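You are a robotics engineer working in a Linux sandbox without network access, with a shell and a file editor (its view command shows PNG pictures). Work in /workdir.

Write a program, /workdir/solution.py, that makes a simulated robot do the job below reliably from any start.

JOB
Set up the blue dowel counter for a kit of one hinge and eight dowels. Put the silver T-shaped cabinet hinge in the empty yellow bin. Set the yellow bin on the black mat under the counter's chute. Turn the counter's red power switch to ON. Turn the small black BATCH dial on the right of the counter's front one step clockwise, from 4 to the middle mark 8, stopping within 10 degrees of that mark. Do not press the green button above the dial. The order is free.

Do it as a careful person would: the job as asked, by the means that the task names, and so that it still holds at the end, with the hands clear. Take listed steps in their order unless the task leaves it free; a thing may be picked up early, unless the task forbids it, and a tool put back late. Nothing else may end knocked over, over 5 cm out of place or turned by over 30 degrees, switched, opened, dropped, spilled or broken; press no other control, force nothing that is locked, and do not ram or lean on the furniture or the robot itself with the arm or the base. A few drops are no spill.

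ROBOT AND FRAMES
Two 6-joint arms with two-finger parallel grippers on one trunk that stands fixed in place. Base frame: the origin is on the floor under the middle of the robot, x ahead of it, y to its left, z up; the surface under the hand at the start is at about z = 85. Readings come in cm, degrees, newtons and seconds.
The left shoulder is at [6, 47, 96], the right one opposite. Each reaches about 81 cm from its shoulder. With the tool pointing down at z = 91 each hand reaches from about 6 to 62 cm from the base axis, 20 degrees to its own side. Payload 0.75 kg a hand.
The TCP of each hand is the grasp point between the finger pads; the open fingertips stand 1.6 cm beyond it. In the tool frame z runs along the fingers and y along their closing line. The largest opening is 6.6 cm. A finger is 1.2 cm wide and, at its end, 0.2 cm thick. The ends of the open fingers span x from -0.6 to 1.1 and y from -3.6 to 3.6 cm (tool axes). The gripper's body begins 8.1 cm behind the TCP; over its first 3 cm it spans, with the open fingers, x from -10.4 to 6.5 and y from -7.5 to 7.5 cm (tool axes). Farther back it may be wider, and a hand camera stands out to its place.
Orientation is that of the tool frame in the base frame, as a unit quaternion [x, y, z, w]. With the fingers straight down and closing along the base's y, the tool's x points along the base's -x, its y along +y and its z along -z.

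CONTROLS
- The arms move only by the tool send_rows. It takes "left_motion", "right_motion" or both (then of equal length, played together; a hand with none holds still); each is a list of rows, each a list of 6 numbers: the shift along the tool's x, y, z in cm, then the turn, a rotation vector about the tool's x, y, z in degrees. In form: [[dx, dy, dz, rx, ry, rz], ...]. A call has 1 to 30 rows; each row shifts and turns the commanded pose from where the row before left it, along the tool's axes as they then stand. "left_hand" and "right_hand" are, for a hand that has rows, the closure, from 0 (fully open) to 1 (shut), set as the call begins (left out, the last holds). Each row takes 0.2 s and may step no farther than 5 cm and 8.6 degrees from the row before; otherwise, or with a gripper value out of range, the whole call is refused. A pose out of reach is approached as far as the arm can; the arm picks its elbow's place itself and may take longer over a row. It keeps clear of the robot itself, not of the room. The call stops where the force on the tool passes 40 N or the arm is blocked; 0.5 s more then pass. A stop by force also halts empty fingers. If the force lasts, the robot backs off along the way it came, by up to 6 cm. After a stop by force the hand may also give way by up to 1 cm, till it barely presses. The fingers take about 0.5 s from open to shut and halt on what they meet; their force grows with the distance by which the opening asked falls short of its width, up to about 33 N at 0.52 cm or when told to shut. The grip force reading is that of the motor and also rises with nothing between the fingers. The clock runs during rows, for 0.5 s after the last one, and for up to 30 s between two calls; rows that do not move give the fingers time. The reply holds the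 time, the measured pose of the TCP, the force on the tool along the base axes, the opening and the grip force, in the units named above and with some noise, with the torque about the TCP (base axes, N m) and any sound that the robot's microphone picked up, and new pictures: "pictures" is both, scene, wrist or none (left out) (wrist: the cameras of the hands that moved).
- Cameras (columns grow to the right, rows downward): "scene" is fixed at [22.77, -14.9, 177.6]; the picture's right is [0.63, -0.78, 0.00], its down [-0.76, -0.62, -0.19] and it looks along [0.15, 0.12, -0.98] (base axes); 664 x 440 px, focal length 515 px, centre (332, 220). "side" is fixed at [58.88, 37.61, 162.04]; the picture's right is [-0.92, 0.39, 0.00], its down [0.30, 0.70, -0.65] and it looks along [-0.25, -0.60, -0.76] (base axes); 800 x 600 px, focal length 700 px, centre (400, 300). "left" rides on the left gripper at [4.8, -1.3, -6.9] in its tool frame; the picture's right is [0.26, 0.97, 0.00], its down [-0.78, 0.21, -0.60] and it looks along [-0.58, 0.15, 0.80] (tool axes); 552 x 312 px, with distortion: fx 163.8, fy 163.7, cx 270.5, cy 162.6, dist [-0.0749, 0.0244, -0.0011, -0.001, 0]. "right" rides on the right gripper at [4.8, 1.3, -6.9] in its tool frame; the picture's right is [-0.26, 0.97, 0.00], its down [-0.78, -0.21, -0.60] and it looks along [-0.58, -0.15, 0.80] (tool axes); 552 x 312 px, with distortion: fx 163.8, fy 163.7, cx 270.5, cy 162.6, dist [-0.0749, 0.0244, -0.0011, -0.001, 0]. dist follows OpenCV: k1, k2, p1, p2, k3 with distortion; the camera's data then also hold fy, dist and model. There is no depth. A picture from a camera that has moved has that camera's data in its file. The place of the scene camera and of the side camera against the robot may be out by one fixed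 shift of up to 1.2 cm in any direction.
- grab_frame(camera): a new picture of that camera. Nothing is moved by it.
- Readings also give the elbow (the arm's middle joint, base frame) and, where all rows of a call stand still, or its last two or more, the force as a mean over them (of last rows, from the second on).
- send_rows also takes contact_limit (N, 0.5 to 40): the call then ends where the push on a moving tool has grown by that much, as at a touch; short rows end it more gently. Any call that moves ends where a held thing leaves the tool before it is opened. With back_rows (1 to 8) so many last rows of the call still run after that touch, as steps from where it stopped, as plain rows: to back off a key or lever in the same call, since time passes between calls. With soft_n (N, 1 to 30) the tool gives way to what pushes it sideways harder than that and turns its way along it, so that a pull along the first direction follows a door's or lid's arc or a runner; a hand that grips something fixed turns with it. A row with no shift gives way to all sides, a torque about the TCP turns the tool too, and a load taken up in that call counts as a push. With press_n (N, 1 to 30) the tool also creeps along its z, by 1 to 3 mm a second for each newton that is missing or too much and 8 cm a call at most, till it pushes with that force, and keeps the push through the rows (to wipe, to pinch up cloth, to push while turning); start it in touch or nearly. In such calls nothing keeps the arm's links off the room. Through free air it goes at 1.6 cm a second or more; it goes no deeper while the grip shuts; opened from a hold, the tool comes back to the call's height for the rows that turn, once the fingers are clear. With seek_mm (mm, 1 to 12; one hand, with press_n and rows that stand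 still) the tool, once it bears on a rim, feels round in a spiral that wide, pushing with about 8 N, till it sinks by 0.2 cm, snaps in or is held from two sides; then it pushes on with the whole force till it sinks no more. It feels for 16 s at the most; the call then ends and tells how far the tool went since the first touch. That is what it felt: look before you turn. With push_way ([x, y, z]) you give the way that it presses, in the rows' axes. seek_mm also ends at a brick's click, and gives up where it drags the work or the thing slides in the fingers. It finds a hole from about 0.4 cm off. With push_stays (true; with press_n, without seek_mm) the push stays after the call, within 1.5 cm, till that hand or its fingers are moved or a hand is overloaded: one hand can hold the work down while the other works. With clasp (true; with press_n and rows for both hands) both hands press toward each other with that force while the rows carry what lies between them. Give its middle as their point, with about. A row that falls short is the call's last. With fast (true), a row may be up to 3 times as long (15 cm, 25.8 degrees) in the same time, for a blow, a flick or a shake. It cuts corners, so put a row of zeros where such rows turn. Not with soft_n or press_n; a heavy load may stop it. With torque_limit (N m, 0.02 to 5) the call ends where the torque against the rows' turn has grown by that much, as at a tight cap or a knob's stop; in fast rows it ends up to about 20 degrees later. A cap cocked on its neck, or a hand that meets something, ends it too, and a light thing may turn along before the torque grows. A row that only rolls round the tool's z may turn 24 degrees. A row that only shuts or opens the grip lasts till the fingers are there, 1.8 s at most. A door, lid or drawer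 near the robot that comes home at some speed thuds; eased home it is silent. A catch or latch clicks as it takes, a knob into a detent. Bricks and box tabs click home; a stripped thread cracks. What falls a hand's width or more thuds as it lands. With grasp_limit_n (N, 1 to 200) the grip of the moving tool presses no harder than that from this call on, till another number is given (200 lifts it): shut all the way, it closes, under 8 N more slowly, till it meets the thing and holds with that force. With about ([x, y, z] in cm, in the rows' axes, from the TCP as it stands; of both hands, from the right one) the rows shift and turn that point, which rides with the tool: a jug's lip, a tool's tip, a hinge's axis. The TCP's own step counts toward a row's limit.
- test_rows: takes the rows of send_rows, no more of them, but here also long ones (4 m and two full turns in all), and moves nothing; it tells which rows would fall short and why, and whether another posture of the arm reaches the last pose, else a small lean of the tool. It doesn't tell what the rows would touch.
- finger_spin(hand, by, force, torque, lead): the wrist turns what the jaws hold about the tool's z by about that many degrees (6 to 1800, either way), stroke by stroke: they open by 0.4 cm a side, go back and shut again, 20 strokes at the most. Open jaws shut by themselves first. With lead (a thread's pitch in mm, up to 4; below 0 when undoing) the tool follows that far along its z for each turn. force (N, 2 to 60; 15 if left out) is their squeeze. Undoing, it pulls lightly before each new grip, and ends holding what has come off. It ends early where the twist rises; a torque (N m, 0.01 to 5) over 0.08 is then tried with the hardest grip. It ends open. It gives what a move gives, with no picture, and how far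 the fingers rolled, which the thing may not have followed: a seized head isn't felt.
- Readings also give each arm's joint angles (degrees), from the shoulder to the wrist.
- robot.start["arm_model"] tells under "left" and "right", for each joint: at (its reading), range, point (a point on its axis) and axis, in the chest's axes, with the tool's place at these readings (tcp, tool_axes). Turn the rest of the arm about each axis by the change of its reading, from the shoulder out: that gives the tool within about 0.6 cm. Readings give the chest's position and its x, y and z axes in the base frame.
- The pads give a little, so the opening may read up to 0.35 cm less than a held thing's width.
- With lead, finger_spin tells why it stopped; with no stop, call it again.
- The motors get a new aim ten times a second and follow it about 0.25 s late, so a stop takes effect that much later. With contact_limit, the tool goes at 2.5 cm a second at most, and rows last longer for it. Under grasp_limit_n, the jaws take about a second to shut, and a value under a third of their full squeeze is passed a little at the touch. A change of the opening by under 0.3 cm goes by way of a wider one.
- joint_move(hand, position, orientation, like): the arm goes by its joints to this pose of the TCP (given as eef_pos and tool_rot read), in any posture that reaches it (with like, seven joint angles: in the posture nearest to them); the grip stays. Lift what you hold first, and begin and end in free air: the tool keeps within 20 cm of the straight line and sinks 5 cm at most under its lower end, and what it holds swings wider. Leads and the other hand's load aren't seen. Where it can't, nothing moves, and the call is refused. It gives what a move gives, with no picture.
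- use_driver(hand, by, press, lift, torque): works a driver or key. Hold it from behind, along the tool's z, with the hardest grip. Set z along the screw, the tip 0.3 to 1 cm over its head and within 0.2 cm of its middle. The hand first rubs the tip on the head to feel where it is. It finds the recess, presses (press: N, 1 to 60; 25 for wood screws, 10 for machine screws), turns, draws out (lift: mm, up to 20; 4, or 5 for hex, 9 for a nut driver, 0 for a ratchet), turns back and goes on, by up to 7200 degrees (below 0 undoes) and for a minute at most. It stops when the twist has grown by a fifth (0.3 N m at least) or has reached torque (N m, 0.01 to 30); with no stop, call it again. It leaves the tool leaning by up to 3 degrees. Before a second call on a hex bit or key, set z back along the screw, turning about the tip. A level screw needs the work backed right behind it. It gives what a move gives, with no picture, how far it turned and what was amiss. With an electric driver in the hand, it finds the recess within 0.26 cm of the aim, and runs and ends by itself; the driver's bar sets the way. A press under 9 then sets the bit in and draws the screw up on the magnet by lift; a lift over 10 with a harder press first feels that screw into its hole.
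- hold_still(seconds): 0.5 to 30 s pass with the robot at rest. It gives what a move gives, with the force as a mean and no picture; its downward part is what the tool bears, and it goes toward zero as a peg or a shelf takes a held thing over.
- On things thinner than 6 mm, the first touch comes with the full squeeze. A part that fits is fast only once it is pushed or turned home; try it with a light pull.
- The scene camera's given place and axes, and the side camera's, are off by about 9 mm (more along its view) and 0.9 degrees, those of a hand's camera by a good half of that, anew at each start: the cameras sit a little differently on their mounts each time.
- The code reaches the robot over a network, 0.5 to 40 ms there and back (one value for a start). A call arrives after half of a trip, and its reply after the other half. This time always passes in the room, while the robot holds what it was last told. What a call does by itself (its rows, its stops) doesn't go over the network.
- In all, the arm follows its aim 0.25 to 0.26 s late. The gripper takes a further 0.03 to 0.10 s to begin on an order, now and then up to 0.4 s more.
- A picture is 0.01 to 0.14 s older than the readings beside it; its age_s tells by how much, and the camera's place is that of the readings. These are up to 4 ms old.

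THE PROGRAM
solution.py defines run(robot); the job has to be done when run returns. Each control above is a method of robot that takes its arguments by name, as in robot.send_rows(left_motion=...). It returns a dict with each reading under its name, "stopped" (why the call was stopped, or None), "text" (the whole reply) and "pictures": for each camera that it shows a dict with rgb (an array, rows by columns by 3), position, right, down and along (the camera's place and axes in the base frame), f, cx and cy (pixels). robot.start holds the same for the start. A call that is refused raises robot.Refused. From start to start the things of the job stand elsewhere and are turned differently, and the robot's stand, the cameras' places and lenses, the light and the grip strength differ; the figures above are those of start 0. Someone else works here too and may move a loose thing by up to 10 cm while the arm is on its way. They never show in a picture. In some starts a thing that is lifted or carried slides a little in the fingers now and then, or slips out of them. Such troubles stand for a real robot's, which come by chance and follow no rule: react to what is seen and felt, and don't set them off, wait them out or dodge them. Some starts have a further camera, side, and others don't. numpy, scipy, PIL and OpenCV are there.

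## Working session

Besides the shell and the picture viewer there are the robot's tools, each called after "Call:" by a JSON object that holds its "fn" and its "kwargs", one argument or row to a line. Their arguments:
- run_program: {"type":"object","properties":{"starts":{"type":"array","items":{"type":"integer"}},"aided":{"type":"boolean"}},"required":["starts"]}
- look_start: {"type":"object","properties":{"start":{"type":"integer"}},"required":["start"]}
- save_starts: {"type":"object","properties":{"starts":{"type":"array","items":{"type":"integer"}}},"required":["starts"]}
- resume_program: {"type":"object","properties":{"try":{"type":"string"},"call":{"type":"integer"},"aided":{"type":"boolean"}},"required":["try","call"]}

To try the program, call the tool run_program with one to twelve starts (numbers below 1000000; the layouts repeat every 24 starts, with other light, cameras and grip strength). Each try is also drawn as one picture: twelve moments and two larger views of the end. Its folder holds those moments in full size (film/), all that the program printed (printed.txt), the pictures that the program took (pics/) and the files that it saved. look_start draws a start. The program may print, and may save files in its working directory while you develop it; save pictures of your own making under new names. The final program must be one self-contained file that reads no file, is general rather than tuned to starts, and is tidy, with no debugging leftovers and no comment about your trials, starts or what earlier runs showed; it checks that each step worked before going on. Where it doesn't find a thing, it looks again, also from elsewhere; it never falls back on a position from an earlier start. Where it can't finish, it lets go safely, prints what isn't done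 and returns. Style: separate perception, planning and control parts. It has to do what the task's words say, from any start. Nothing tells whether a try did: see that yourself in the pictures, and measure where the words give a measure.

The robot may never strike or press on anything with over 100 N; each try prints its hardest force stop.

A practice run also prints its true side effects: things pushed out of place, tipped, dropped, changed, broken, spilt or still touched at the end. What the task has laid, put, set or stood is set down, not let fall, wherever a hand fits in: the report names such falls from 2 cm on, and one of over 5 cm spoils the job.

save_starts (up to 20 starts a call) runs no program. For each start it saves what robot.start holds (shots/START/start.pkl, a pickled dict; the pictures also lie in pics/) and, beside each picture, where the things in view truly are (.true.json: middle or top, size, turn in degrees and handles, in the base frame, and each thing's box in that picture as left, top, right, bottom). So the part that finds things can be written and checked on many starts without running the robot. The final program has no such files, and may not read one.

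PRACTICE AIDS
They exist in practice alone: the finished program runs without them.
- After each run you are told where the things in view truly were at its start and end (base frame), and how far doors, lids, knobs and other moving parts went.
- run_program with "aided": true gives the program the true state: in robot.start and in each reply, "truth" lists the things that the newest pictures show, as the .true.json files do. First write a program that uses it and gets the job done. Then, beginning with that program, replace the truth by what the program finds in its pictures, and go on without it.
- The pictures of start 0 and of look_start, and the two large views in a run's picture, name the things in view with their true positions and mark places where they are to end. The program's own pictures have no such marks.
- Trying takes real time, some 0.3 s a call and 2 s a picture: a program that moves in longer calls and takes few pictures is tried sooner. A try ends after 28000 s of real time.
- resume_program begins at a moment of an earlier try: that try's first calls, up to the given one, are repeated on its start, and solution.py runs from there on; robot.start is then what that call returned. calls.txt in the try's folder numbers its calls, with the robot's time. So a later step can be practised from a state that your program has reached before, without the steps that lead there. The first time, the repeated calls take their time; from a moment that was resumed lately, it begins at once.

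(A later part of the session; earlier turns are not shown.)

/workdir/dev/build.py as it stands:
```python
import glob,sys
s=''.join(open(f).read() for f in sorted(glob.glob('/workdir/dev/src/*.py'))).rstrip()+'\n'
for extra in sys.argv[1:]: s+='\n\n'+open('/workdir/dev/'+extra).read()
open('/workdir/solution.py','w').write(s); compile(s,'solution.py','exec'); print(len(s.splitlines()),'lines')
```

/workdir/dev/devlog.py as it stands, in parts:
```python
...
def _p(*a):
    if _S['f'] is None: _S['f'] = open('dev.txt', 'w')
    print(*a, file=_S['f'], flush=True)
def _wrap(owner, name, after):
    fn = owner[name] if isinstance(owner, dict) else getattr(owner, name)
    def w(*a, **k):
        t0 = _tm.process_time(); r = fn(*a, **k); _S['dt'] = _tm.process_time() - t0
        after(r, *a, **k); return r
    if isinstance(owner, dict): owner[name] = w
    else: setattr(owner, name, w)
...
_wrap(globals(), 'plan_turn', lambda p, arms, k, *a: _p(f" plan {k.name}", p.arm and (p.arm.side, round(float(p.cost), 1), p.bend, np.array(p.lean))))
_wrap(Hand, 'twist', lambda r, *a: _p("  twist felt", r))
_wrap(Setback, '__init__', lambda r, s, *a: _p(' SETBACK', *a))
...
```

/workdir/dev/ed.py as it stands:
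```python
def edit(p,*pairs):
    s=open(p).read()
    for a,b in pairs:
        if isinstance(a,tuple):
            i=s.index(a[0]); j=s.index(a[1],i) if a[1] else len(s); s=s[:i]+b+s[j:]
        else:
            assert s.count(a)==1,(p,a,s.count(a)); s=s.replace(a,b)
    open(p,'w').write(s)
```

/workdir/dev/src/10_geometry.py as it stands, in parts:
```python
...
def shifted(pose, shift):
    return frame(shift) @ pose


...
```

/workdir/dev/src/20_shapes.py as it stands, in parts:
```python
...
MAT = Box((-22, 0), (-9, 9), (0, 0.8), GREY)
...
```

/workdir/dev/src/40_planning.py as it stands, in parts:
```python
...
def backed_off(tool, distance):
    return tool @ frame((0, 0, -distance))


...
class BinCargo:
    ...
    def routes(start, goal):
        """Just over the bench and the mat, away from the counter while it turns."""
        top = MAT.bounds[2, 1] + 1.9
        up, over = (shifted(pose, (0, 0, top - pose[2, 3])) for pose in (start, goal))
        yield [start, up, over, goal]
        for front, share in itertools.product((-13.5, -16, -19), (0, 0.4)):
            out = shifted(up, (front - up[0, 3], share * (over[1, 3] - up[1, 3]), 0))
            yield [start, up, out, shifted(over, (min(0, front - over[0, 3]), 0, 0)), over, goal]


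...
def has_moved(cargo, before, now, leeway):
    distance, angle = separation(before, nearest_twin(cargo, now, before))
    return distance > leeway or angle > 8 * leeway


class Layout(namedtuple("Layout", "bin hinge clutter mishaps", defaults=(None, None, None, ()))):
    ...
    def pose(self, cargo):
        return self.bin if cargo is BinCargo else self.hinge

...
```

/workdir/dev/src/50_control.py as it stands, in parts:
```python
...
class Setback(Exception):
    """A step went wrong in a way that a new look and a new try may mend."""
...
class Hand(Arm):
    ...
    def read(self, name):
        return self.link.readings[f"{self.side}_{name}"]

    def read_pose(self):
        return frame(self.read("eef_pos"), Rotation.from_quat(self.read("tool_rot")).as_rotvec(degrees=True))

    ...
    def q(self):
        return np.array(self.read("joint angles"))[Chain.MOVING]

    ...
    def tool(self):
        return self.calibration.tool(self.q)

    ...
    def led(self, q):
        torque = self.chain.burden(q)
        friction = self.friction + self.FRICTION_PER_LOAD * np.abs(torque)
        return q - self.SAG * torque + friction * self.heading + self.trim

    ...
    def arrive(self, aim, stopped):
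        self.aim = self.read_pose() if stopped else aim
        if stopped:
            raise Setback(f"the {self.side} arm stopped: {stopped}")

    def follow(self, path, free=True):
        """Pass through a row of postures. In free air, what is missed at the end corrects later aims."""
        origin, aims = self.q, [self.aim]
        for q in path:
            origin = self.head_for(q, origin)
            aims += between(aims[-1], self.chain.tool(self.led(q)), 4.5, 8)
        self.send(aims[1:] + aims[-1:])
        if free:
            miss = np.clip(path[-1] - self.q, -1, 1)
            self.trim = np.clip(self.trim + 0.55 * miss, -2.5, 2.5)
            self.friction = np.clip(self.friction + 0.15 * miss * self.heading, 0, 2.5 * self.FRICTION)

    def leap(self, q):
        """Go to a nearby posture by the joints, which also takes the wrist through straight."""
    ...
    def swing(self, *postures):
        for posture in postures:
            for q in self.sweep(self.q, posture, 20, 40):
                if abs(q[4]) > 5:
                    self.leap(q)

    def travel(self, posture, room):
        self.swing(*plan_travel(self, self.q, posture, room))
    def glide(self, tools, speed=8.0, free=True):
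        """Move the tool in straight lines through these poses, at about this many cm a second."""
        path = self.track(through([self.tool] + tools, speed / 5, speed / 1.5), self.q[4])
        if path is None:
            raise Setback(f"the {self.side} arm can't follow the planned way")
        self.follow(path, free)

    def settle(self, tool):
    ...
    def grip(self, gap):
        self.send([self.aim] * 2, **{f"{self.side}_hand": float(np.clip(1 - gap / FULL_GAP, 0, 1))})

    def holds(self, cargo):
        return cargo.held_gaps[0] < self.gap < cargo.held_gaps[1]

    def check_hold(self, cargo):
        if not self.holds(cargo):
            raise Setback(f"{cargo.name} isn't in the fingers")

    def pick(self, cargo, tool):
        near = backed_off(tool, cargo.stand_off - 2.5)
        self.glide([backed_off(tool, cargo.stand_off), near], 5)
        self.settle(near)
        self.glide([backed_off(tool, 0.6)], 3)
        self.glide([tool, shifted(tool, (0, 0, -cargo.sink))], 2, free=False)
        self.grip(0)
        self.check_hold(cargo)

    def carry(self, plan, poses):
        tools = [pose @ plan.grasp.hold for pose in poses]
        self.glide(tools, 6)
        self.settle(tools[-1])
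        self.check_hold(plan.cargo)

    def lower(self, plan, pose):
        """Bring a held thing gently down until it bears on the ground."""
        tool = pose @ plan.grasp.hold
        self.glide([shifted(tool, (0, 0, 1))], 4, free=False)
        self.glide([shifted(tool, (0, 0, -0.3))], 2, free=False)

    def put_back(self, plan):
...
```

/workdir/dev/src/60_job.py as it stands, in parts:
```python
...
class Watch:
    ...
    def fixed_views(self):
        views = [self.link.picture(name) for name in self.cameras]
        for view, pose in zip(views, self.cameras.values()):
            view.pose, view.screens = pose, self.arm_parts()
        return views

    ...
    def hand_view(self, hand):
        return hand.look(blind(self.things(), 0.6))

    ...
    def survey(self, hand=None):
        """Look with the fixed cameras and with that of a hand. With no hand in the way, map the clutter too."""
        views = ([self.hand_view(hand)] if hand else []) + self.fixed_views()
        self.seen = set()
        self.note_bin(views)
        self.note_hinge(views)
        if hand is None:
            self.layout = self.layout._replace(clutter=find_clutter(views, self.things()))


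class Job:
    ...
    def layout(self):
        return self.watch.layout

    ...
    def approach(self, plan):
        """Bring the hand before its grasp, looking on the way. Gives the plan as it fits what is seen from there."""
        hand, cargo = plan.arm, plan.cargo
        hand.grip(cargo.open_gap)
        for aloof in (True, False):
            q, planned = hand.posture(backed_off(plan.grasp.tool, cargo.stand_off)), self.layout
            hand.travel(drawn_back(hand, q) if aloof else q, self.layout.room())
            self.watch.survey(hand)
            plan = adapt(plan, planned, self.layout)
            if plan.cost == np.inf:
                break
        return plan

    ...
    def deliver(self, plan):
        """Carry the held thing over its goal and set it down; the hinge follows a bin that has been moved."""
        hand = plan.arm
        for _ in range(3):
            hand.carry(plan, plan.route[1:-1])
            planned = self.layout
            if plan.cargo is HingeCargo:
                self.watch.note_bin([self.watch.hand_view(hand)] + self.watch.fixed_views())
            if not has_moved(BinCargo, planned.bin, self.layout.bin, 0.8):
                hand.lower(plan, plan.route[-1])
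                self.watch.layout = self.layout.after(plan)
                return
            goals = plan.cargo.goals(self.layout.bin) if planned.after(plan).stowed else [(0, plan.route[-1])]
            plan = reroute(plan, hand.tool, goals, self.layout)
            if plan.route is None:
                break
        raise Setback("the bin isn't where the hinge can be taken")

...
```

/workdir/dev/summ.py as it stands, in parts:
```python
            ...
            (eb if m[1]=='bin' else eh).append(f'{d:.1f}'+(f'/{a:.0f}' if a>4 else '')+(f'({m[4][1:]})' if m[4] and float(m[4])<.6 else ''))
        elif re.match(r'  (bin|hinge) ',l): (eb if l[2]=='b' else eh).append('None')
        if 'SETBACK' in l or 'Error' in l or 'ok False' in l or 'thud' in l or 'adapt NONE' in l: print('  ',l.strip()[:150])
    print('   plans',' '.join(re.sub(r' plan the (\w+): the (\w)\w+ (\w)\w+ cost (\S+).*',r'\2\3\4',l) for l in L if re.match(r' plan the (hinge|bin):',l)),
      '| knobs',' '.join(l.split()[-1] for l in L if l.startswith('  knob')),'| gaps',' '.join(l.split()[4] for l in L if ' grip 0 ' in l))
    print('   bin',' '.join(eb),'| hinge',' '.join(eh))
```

```bash
cd /workdir; sed -n '144,150p' runs/008_start70/calls.txt; cat > solution.py <<'E'
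def run(robot):
    print(robot.start['text'][:900])
    for c in ('left','scene'):
        r=robot.grab_frame(camera=c)
    for t in r.get('truth',[]):
        if t['name'] in('counting bin','cup hinge'): print(t)
    try: robot.grab_frame(camera='side')
    except Exception as e: print(e)
E
```

```text
144 176.6 s grab_frame
145 180.0 s send_rows
146 182.1 s send_rows
147 183.4 s send_rows
148 184.5 s send_rows
149 188.7 s send_rows
150 192.4 s send_rows
```

Call:
{"fn": "resume_program", "kwargs": {
  "try": "008_start70",
  "call": 149,
  "aided": true
}}

```text
start 70: the program ran to its end; ended at 189 s after 3 calls; force stops 1, the hardest at 40 N; side effects: count bin is still touched; picture: runs/009_start70/film.png
truly, at the start (base frame, cm): cup hinge middle [40.3, -11.2, 86.5], turned -64.0 degrees; counting bin middle [48.8, 23.9, 87.5], turned -107.0 degrees; dowel counter mat top [44.8, -5.0, 85.8], turned -90.0 degrees; dowel counter power switch middle [54.5, 6.5, 99.0], turned to 0.0 degrees (shut 0.0, open 90.0); dowel counter batch dial middle [54.5, -16.5, 99.0], turned to 0.0 degrees (shut 0.0, open 120.0); cup hinge cup middle [37.9, -6.4, 86.5], turned to -0.0 degrees (shut 0.0, open 100.0); dowel counter count button middle [54.8, -18.0, 107.5], slid to -0.0 (shut 0.0, open 0.5); angle bracket middle [37.2, 40.0, 86.8], turned -147.0 degrees; kit a bag middle [41.8, -37.0, 85.2]; angle bracket middle [44.2, 42.3, 86.8], turned -115.0 degrees; angle bracket middle [39.9, 44.1, 86.8], turned 25.0 degrees
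truly, at the end (base frame, cm): cup hinge middle [40.9, 12.6, 87.4], turned -177.0 degrees; counting bin middle [43.0, 12.8, 88.6], turned -104.0 degrees; dowel counter mat top [44.8, -5.0, 85.8], turned -90.0 degrees; dowel counter power switch middle [54.5, 6.5, 99.0], turned to 0.0 degrees (shut 0.0, open 90.0); dowel counter batch dial middle [54.5, -16.5, 99.0], turned to 59.7 degrees (shut 0.0, open 120.0); cup hinge cup middle [46.1, 12.9, 86.9], turned to 0.0 degrees (shut 0.0, open 100.0); angle bracket middle [37.2, 40.0, 86.8], turned -147.0 degrees; angle bracket middle [44.2, 42.3, 86.8], turned -115.0 degrees; angle bracket middle [39.9, 44.1, 86.8], turned 25.0 degrees; sealer arm middle [57.8, -68.8, 102.6], turned to -0.0 degrees (shut 0.0, open 24.0); kit a bag middle [41.8, -37.0, 85.2]; wooden knob middle [79.8, 34.9, 86.8], turned -177.0 degrees; counting scale article dial middle [38.6, 61.0, 93.8], turned to 0.0 degrees (shut 0.0, open 120.0); dowel counter count button middle [54.8, -18.0, 107.5], slid to -0.0 (shut 0.0, open 0.5); wooden knob middle [81.7, 39.3, 86.8], turned 148.0 degrees
truly, parts that move: dowel counter power switch turns from 0 (shut) to 90 (open) degrees: 0 at the start, 0 to 0 on the way, 0 at the end; dowel counter batch dial turns from 0 (shut) to 120 (open) degrees: 0 at the start, 0 to 59.7 on the way, 59.7 at the end; cup hinge cup turns from 0 (shut) to 100 (open) degrees: -0 at the start, -0 to -0 on the way, 0 at the end; dowel counter count button slides from 0 (shut) to 5 (open) mm: -0 at the start, -0 to -0 on the way, -0 at the end; counting scale article dial turns from 0 (shut) to 120 (open) degrees: 0 at the start, 0 to 0 on the way, 0 at the end; scale pan slides from -3 (shut) to 14 (open) mm: -0 at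 the start, -0 to -0 on the way, -0 at the end; counting scale tare button slides from 0 (shut) to 5 (open) mm: -0 at the start, -0 to -0 on the way, -0 at the end; sealer arm turns from 0 (shut) to 24 (open) degrees: -0 at the start, -0 to -0 on the way, -0 at the end
t: 188.7
left_eef_pos: [43.15, 18.63, 91.03]
left_tool_rot: [0.158, 0.953, 0.001, 0.26]
left_force: [6.5, -7.7, -0.9]
left_moment: [0.38, 0.07, 0.1]
left_finger_gap: 0.26
left_grip_force: 21.1
left_joint angles: [44.4, 13.0, 0.0, 108.2, -28.7, 36.9, 45.4]
left_elbow: [14.99, 38.21, 123.89]
right_eef_pos: [27.91, -55.16, 116.47]
right_tool_rot: [0.176, 0.975, -0.026, 0.136]
right_force: [1.0, -0.8, 2.3]
right_moment: [0.07, 0.21, -0.03]
right_finger_gap: 3.23
right_grip_force: 0.1
right_joint angles: [-20.3, -30.5, 0.0, 99.3, -0.2, 95.2, 0.2]
right_elbow: [-3.51, -43.49, 124.9]
left joints allow a turn about the tool's z of: [220.0, -130.0]
chest position: [-0.01, -0.02, 96.01]
chest axes: [[1.0, -0.0001, 0.0], [0.0001, 1.0, 0.0], [0.0, 0.0, 1.0]]
stops so far: 1, the hardest at 40 N
stopped in row 19 (left hand): the force on the tool passed its limit at 40 N (the readings are from after
{'name': 'cup hinge', 'centre': [40.9, 12.6, 87.4], 'size': [6.6, 1.7, 1.5], 'yaw': -177.0, 'tilt': 6, 'foot_top_z': [86.3, 88.5]}
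{'name': 'counting bin', 'centre': [43.0, 12.8, 88.6], 'size': [14.0, 16.0, 5.0], 'yaw': -104.0, 'tilt': 6, 'foot_top_z': [85.0, 92.2]}
```

```bash
cd /workdir; grep -n -B3 -A1 ' 199.3 s' runs/008_start54/calls.txt; cat > solution.py <<'E'
def run(robot):
    def show(r):
        print(r['t'], r['right_eef_pos'], r['right_force'], r['right_finger_gap'], r['right_grip_force'], r['stopped'], [t for t in r.get('truth') or [] if t['name']=='cup hinge'])
    show(robot.start)
    r=robot.grab_frame(camera='right'); print([t for t in r.get('truth') or [] if t['name']=='cup hinge'])
    show(robot.send_rows(right_motion=[[0]*6]*2,right_hand=1.0,pictures='wrist'))
    show(robot.send_rows(right_motion=[[0]*6]*2,pictures='wrist'))
E
```

```text
157-157 195.7 s send_rows
158-158 197.0 s send_rows
159-159 198.5 s send_rows
160:160 199.3 s send_rows
161-161 200.2 s send_rows
```

Call:
{"fn": "resume_program", "kwargs": {
  "try": "008_start54",
  "call": 159,
  "aided": true
}}

```text
start 54: the program ran to its end; ended at 200 s after 3 calls; force stops 1, the hardest at 40 N; side effects: none; picture: runs/010_start54/film.png
truly, at the start (base frame, cm): cup hinge middle [50.7, -14.3, 86.5], turned 177.0 degrees; counting bin middle [47.9, 9.8, 87.5], turned -30.0 degrees; dowel counter mat top [54.8, -15.0, 85.8], turned -90.0 degrees; dowel counter power switch middle [64.5, -3.5, 99.0], turned to 0.0 degrees (shut 0.0, open 90.0); dowel counter batch dial middle [64.5, -26.5, 99.0], turned to 0.0 degrees (shut 0.0, open 120.0); angle bracket middle [47.2, 30.0, 86.8], turned -147.0 degrees; dowel counter count button middle [64.8, -28.0, 107.5], slid to -0.0 (shut 0.0, open 0.5); cup hinge cup middle [56.0, -14.6, 86.5], turned to -0.0 degrees (shut 0.0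, open 100.0); angle bracket middle [54.2, 32.3, 86.8], turned -115.0 degrees; angle bracket middle [49.9, 34.1, 86.8], turned 25.0 degrees; kit a bag middle [51.8, -47.0, 85.2]
truly, at the end (base frame, cm): cup hinge middle [50.8, -14.4, 86.5], turned 177.0 degrees; counting bin middle [54.5, 4.7, 87.5], turned -90.0 degrees; dowel counter mat top [54.8, -15.0, 85.8], turned -90.0 degrees; dowel counter power switch middle [64.5, -3.5, 99.0], turned to 0.0 degrees (shut 0.0, open 90.0); dowel counter batch dial middle [64.5, -26.5, 99.0], turned to 60.2 degrees (shut 0.0, open 120.0); cup hinge cup middle [56.1, -14.7, 86.5], turned to -0.0 degrees (shut 0.0, open 100.0); dowel counter count button middle [64.8, -28.0, 107.5], slid to -0.0 (shut 0.0, open 0.5); kit a bag middle [51.8, -47.0, 85.2]; kit b bag middle [72.8, -47.0, 85.2]; angle bracket middle [49.9, 34.1, 86.8], turned 25.0 degrees; angle bracket middle [47.2, 30.0, 86.8], turned -147.0 degrees; scale pan middle [65.8, 60.0, 94.6], slid to -0.0 (shut -0.3, open 1.4)
truly, parts that move: dowel counter power switch turns from 0 (shut) to 90 (open) degrees: 0 at the start, 0 to 0 on the way, 0 at the end; dowel counter batch dial turns from 0 (shut) to 120 (open) degrees: 0 at the start, 0 to 60.2 on the way, 60.2 at the end; dowel counter count button slides from 0 (shut) to 5 (open) mm: -0 at the start, -0 to -0 on the way, -0 at the end; cup hinge cup turns from 0 (shut) to 100 (open) degrees: -0 at the start, -0 to -0 on the way, -0 at the end; scale pan slides from -3 (shut) to 14 (open) mm: -0 at the start, -0 to -0 on the way, -0 at the end; sealer arm turns from 0 (shut) to 24 (open) degrees: -0 at the start, -0 to -0 on the way, -0 at the end
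198.5 [51.21, -13.99, 87.27] [-2.0, 2.6, 12.0] 3.84 1.0 None [{'name': 'cup hinge', 'centre': [50.7, -14.3, 86.5], 'size': [6.6, 1.7, 1.5], 'yaw': 177.0, 'tilt': 0, 'foot_top_z': [85.8, 87.3]}]
[{'name': 'cup hinge', 'centre': [50.7, -14.3, 86.5], 'size': [6.6, 1.7, 1.5], 'yaw': 177.0, 'tilt': 0, 'foot_top_z': [85.8, 87.3]}]
199.3 [51.38, -14.29, 87.25] [0.9, 1.9, 0.4] 1.86 0.0 stopped in row 1 (right hand): the force on the tool passed its limit at 40 N (the readings are from after the stop); the commanded pose is now the measured one [{'name': 'cup hinge', 'centre': [50.8, -14.4, 86.5], 'size': [6.6, 1.7, 1.5], 'yaw': 177.0, 'tilt': 0, 'foot_top_z': [85.8, 87.3]}]
200.2 [51.38, -14.29, 87.26] [1.8, 1.9, 0.6] 1.86 0.1 None [{'name': 'cup hinge', 'centre': [50.8, -14.4, 86.5], 'size': [6.6, 1.7, 1.5], 'yaw': 177.0, 'tilt': 0, 'foot_top_z': [85.8, 87.3]}]
```

```bash
cd /workdir/dev; export OMP_NUM_THREADS=1 OPENBLAS_NUM_THREADS=1; rm -rf src_bak2; cp -r src src_bak2; python - <<'E'
from ed import edit
edit('src/50_control.py',
('''        self.aim = self.read_pose() if stopped else aim
        if stopped:
            raise Setback(f"the {self.side} arm stopped: {stopped}")
''','''        """Keep track of the commanded pose. After a stop it is the one that holds the arm where it is."""
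        self.aim = aim
        if stopped:
            self.heading = np.zeros(6)
            self.aim = self.chain.tool(self.led(self.q))
            raise Setback(f"the {self.side} arm stopped: {stopped}")

    def learn_miss(self, goal):
        miss = np.clip(goal - self.q, -1, 1)
        self.trim = np.clip(self.trim + 0.55 * miss, -2.5, 2.5)
        self.friction = np.clip(self.friction + 0.15 * miss * self.heading, 0, 2.5 * self.FRICTION)
'''),
('''            miss = np.clip(path[-1] - self.q, -1, 1)
            self.trim = np.clip(self.trim + 0.55 * miss, -2.5, 2.5)
            self.friction = np.clip(self.friction + 0.15 * miss * self.heading, 0, 2.5 * self.FRICTION)
''','''            self.learn_miss(path[-1])
'''),
('''                if abs(q[4]) > 5:
                    self.leap(q)
''','''                if abs(q[4]) > 5:
                    self.leap(q)
        self.learn_miss(postures[-1])
'''),
('''        return cargo.held_gaps[0] < self.gap < cargo.held_gaps[1]
''','''        return cargo.held_gaps[0] < self.gap < cargo.held_gaps[1] and self.read("grip_force") > 4
'''),
(('    def pick(self','    def carry('),'''    def hover(self, cargo, tool):
        near = backed_off(tool, cargo.stand_off - 2.5)
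        self.glide([backed_off(tool, cargo.stand_off), near], 5)
        self.settle(near)

    def touch_down(self, tool, depth):
        """Feel for the ground a little below a pose, then take the push off. Gives how far over the pose that is."""
        self.glide([tool, shifted(tool, (0, 0, -depth))], 2, free=False)
        height = self.tool[2, 3] - tool[2, 3]
        self.glide([shifted(tool, (0, 0, height + 0.1))], 2, free=False)
        return height

    def pick(self, cargo, tool):
        self.glide([backed_off(tool, 0.6)], 3)
        if self.touch_down(tool, cargo.sink) > 0.9:
            raise Setback(f"the fingers don't get down beside {cargo.name}")
        self.grip(0)
        self.check_hold(cargo)

'''),
('''        self.glide([shifted(tool, (0, 0, -0.3))], 2, free=False)
''','''        self.touch_down(tool, 0.3)
'''))
edit('src/60_job.py',
('''        views = ([self.hand_view(hand)] if hand else []) + self.fixed_views()
''','''        views = self.fixed_views() + ([self.hand_view(hand)] if hand else [])
'''),
('''[self.watch.hand_view(hand)] + self.watch.fixed_views()''','''self.watch.fixed_views() + [self.watch.hand_view(hand)]'''),
('''        hand, cargo = plan.arm, plan.cargo
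        try:
            hand.pick(''','''        hand, cargo, planned = plan.arm, plan.cargo, self.layout
        try:
            hand.hover(cargo, plan.grasp.tool)
            self.watch.survey(hand)
            if has_moved(cargo, planned.pose(cargo), self.layout.pose(cargo), 1.5):
                raise Setback(f"{cargo.name} isn't where it was")
            hand.pick('''))
edit('src/40_planning.py',
('''        """Just over the bench and the mat, away from the counter while it turns."""
        top = MAT.bounds[2, 1] + 1.9
''','''        """So high that its drooping far side clears the mat, and away from the counter while it turns."""
        top = MAT.bounds[2, 1] + 3.7
'''))
E
python build.py; (python t6.py 0 > o0.txt & python t6.py 1 > o1.txt; wait); sort -n o0.txt o1.txt | cut -c1-330
```

```text
1671 lines
0 | h l c7.8 g2.5 t37 r-12 clr 1.9/1.9/1.9 el 58/91 to [-9. 24.] | b r c7.0 g0.6 t40 r-0 clr 3.1/3.1/3.2 el 47/118 to [-11.   0.] 7s [4, 5]
1 | h r c15.8 g2.0 t42 r0 clr 1.5/1.1/1.5 el 73/78 to [-16.   4.] | h l c1.9 g0.2 t21 r0 clr 3.0/2.5/3.7 el 63/107 to [-10.  25.] | b l c2.5 g1.0 t25 r0 clr 7.3/2.1/2.1 el 120/64 to [-11.   0.] 7s [4, 5]
2 | h r c7.6 g1.9 t27 r-18 clr 2.0/1.6/3.6 el 92/58 to [-15.  22.] | b l c3.9 g0.1 t15 r0 clr 3.9/3.9/8.0 el 63/76 to [-15.  20.] | b r c1.5 g0.5 t35 r-0 clr 4.5/2.3/2.4 el 91/123 to [-11.   0.] 3s [3, 5]
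3 | h r c13.1 g5.3 t37 r-12 clr 1.8/1.8/4.2 el 102/86 to [-20.   4.] | h l c2.2 g0.3 t15 r6 clr 3.8/3.4/4.3 el 65/90 to [-10.  24.] | b l c8.1 g3.2 t15 r0 clr 3.3/1.9/1.9 el 73/58 to [-11.   0.] 16s [4, 5]
4 | h l c3.6 g1.1 t30 r12 clr 3.7/2.8/2.8 el 53/115 to [-19.  24.] | b l c1.5 g0.5 t35 r0 clr 4.5/2.3/2.4 el 128/75 to [-11.   0.] 2s [4, 4]
5 | h l c5.0 g3.0 t24 r-24 clr 2.8/2.5/4.0 el 81/63 to [-1. 28.] | b l c8.1 g1.1 t30 r0 clr 6.1/1.3/1.3 el 81/67 to [-11.   0.] 5s [4, 5]
6 | h r c23.2 g1.7 t35 r-0 clr 2.7/2.4/3.5 el 89/91 to [-20.   4.] | b l c17.2 g0.0 t10 r0 clr 8.0/8.0/8.0 el 73/60 to [-15.  20.] | h r c14.2 g0.4 t28 r-0 clr 4.3/1.4/1.4 el 84/43 to [-17.  20.] | b r c2.0 g0.6 t40 r0 clr 3.1/2.2/3.2 el 61/100 to [-11.   0.] 82s [3, 5]
7 | h l c7.7 g1.4 t37 r12 clr 3.3/2.0/2.0 el 50/85 to [-15.  28.] | b r c2.7 g0.6 t40 r0 clr 3.1/2.1/3.2 el 57/118 to [-11.   0.] 4s [4, 5]
8 | h l c4.6 g0.2 t21 r-0 clr 2.0/1.7/3.6 el 60/86 to [-8. 26.] | b l c8.3 g1.1 t30 r0 clr 6.1/1.3/1.3 el 63/72 to [-11.   0.] 10s [4, 4]
9 | h l c5.3 g1.9 t35 r6 clr 2.9/1.9/1.9 el 56/104 to [-13.  19.] | b l c1.4 g0.5 t35 r-0 clr 4.5/2.3/2.4 el 119/69 to [-11.   0.] 1s [4, 5]
10 | h l c7.7 g1.9 t35 r-6 clr 2.0/1.7/1.9 el 88/106 to [-12.  23.] | b l c8.0 g1.1 t30 r0 clr 6.1/1.3/1.3 el 93/72 to [-11.   0.] 4s [4, 4]
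11 | h l c3.2 g0.2 t21 r0 clr 2.5/2.1/3.5 el 67/111 to [-8. 21.] | b l c7.9 g0.5 t35 r0 clr 4.5/1.3/1.3 el 120/55 to [-11.   0.] 3s [5, 4]
12 | h l c2.5 g0.1 t14 r0 clr 3.1/2.9/4.3 el 58/95 to [-12.  32.] | b l c3.9 g1.0 t25 r-0 clr 7.3/2.1/2.1 el 96/65 to [-11.   0.] 3s [4, 5]
13 | h r c4.1 g0.2 t21 r-0 clr 3.0/2.2/3.3 el 95/79 to [-20.   3.] | h l c1.6 g0.4 t22 r6 clr 5.2/3.7/3.7 el 61/97 to [-11.  25.] | b l c1.8 g0.5 t35 r-0 clr 4.5/2.3/2.4 el 118/70 to [-11.   0.] 4s [4, 5]
14 | h l c6.8 g1.7 t35 r0 clr 3.2/1.9/1.9 el 53/92 to [-7. 24.] | b l c3.9 g0.0 t0 r0 clr 8.0/8.0/8.0 el 80/77 to [-15.  20.] | b r c1.5 g0.5 t35 r0 clr 4.5/2.3/2.4 el 77/115 to [-11.   0.] 5s [4, 5]
15 | h l c3.6 g0.2 t21 r0 clr 4.4/3.1/3.1 el 58/94 to [-2. 31.] | b l c7.7 g1.1 t30 r0 clr 6.1/1.3/1.3 el 103/68 to [-11.   0.] 3s [4, 5]
16 | h l c4.7 g2.1 t33 r18 clr 2.3/1.8/2.8 el 57/87 to [-13.  20.] | b l c1.9 g0.5 t35 r-0 clr 4.5/2.3/2.4 el 106/75 to [-11.   0.] 2s [4, 4]
17 | h l c2.9 g0.2 t21 r0 clr 2.0/1.7/3.5 el 96/126 to [-16.  28.] | b l c2.9 g0.5 t35 r0 clr 4.5/2.3/2.4 el 117/96 to [-11.   0.] 2s [5, 4]
18 | h r c7.9 g1.4 t37 r12 clr 2.2/1.9/3.5 el 87/66 to [-20.   4.] | h l c3.4 g1.0 t24 r12 clr 3.0/3.6/3.6 el 55/67 to [-20.  18.] | b l c7.4 g0.0 t0 r0 clr 8.0/7.9/7.9 el 87/69 to [-15.  20.] | b l c4.9 g0.6 t40 r-0 clr 3.1/3.1/3.2 el 108/49 to [-11.   0.] 7s [4, 4]
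19 | b r c7.9 g0.4 t30 r-0 clr 5.9/5.9/5.9 el 69/60 to [-15.  20.] | h r c5.5 g0.4 t22 r-6 clr 3.4/1.5/3.6 el 122/83 to [-15.  22.] | b r c1.8 g0.5 t35 r-0 clr 4.5/2.3/2.4 el 102/129 to [-11.   0.] 39s [3, 4]
20 | h r c7.4 g0.6 t35 r-0 clr 2.2/1.9/3.5 el 105/86 to [-20.   4.] | h l c2.8 g1.1 t30 r12 clr 3.6/2.8/2.8 el 56/84 to [-16.  20.] | b r c4.6 g0.6 t40 r0 clr 3.1/3.1/3.2 el 50/101 to [-11.   0.] 6s [4, 5]
21 | h l c5.1 g0.2 t21 r0 clr 2.3/2.0/3.4 el 55/128 to [-17.  31.] | b l c5.5 g1.0 t25 r0 clr 7.1/2.1/2.1 el 95/65 to [-11.   0.] 4s [4, 5]
22 | h r c8.0 g0.8 t35 r-6 clr 2.0/1.7/2.6 el 93/93 to [-20.   3.] | h l c2.2 g0.8 t14 r12 clr 2.7/2.7/4.9 el 65/89 to [-9. 29.] | b l c7.7 g1.1 t30 r0 clr 6.1/1.3/1.3 el 116/67 to [-11.   0.] 7s [4, 5]
23 | h r c31.3 g1.8 t23 r18 clr 2.0/1.9/3.9 el 75/74 to [-20. -15.] | h r c6.6 g0.1 t14 r-0 clr 7.0/2.3/2.6 el 91/58 to [-20.  -1.] | h l c3.2 g0.8 t18 r12 clr 3.2/2.4/4.3 el 61/84 to [-12.  21.] | b l c7.7 g0.1 t15 r0 clr 7.1/3.5/3.5 el 95/80 to [-15.  20.] | b l c1.4 g0.5 t35 r-0 clr 4.5/2.3/2.4 el 121/75 to [-11.   0.] 49s [4
```

```bash
cd /workdir/dev; python - <<'E'
from ed import edit
edit('devlog.py',("_wrap(Hand, 'twist'","_wrap(Hand, 'touch_down', lambda r, *a: _p(f'  touch {r:.2f}'))\n_wrap(Hand, 'hover', lambda r, *a: _p(f'  hover'))\n_wrap(Hand, 'twist'"))
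edit('summ.py',("        elif re.match(r'  (bin|hinge) ',l)","        elif l=='  hover': eb.append('>'); eh.append('>')\n        elif re.match(r'  (bin|hinge) ',l)"),
("if ' grip 0 ' in l))","if ' grip 0 ' in l),'| touch',' '.join(l.split()[1] for l in L if l.startswith('  touch')))"))
E
python build.py devlog.py
```

```text
1738 lines
```

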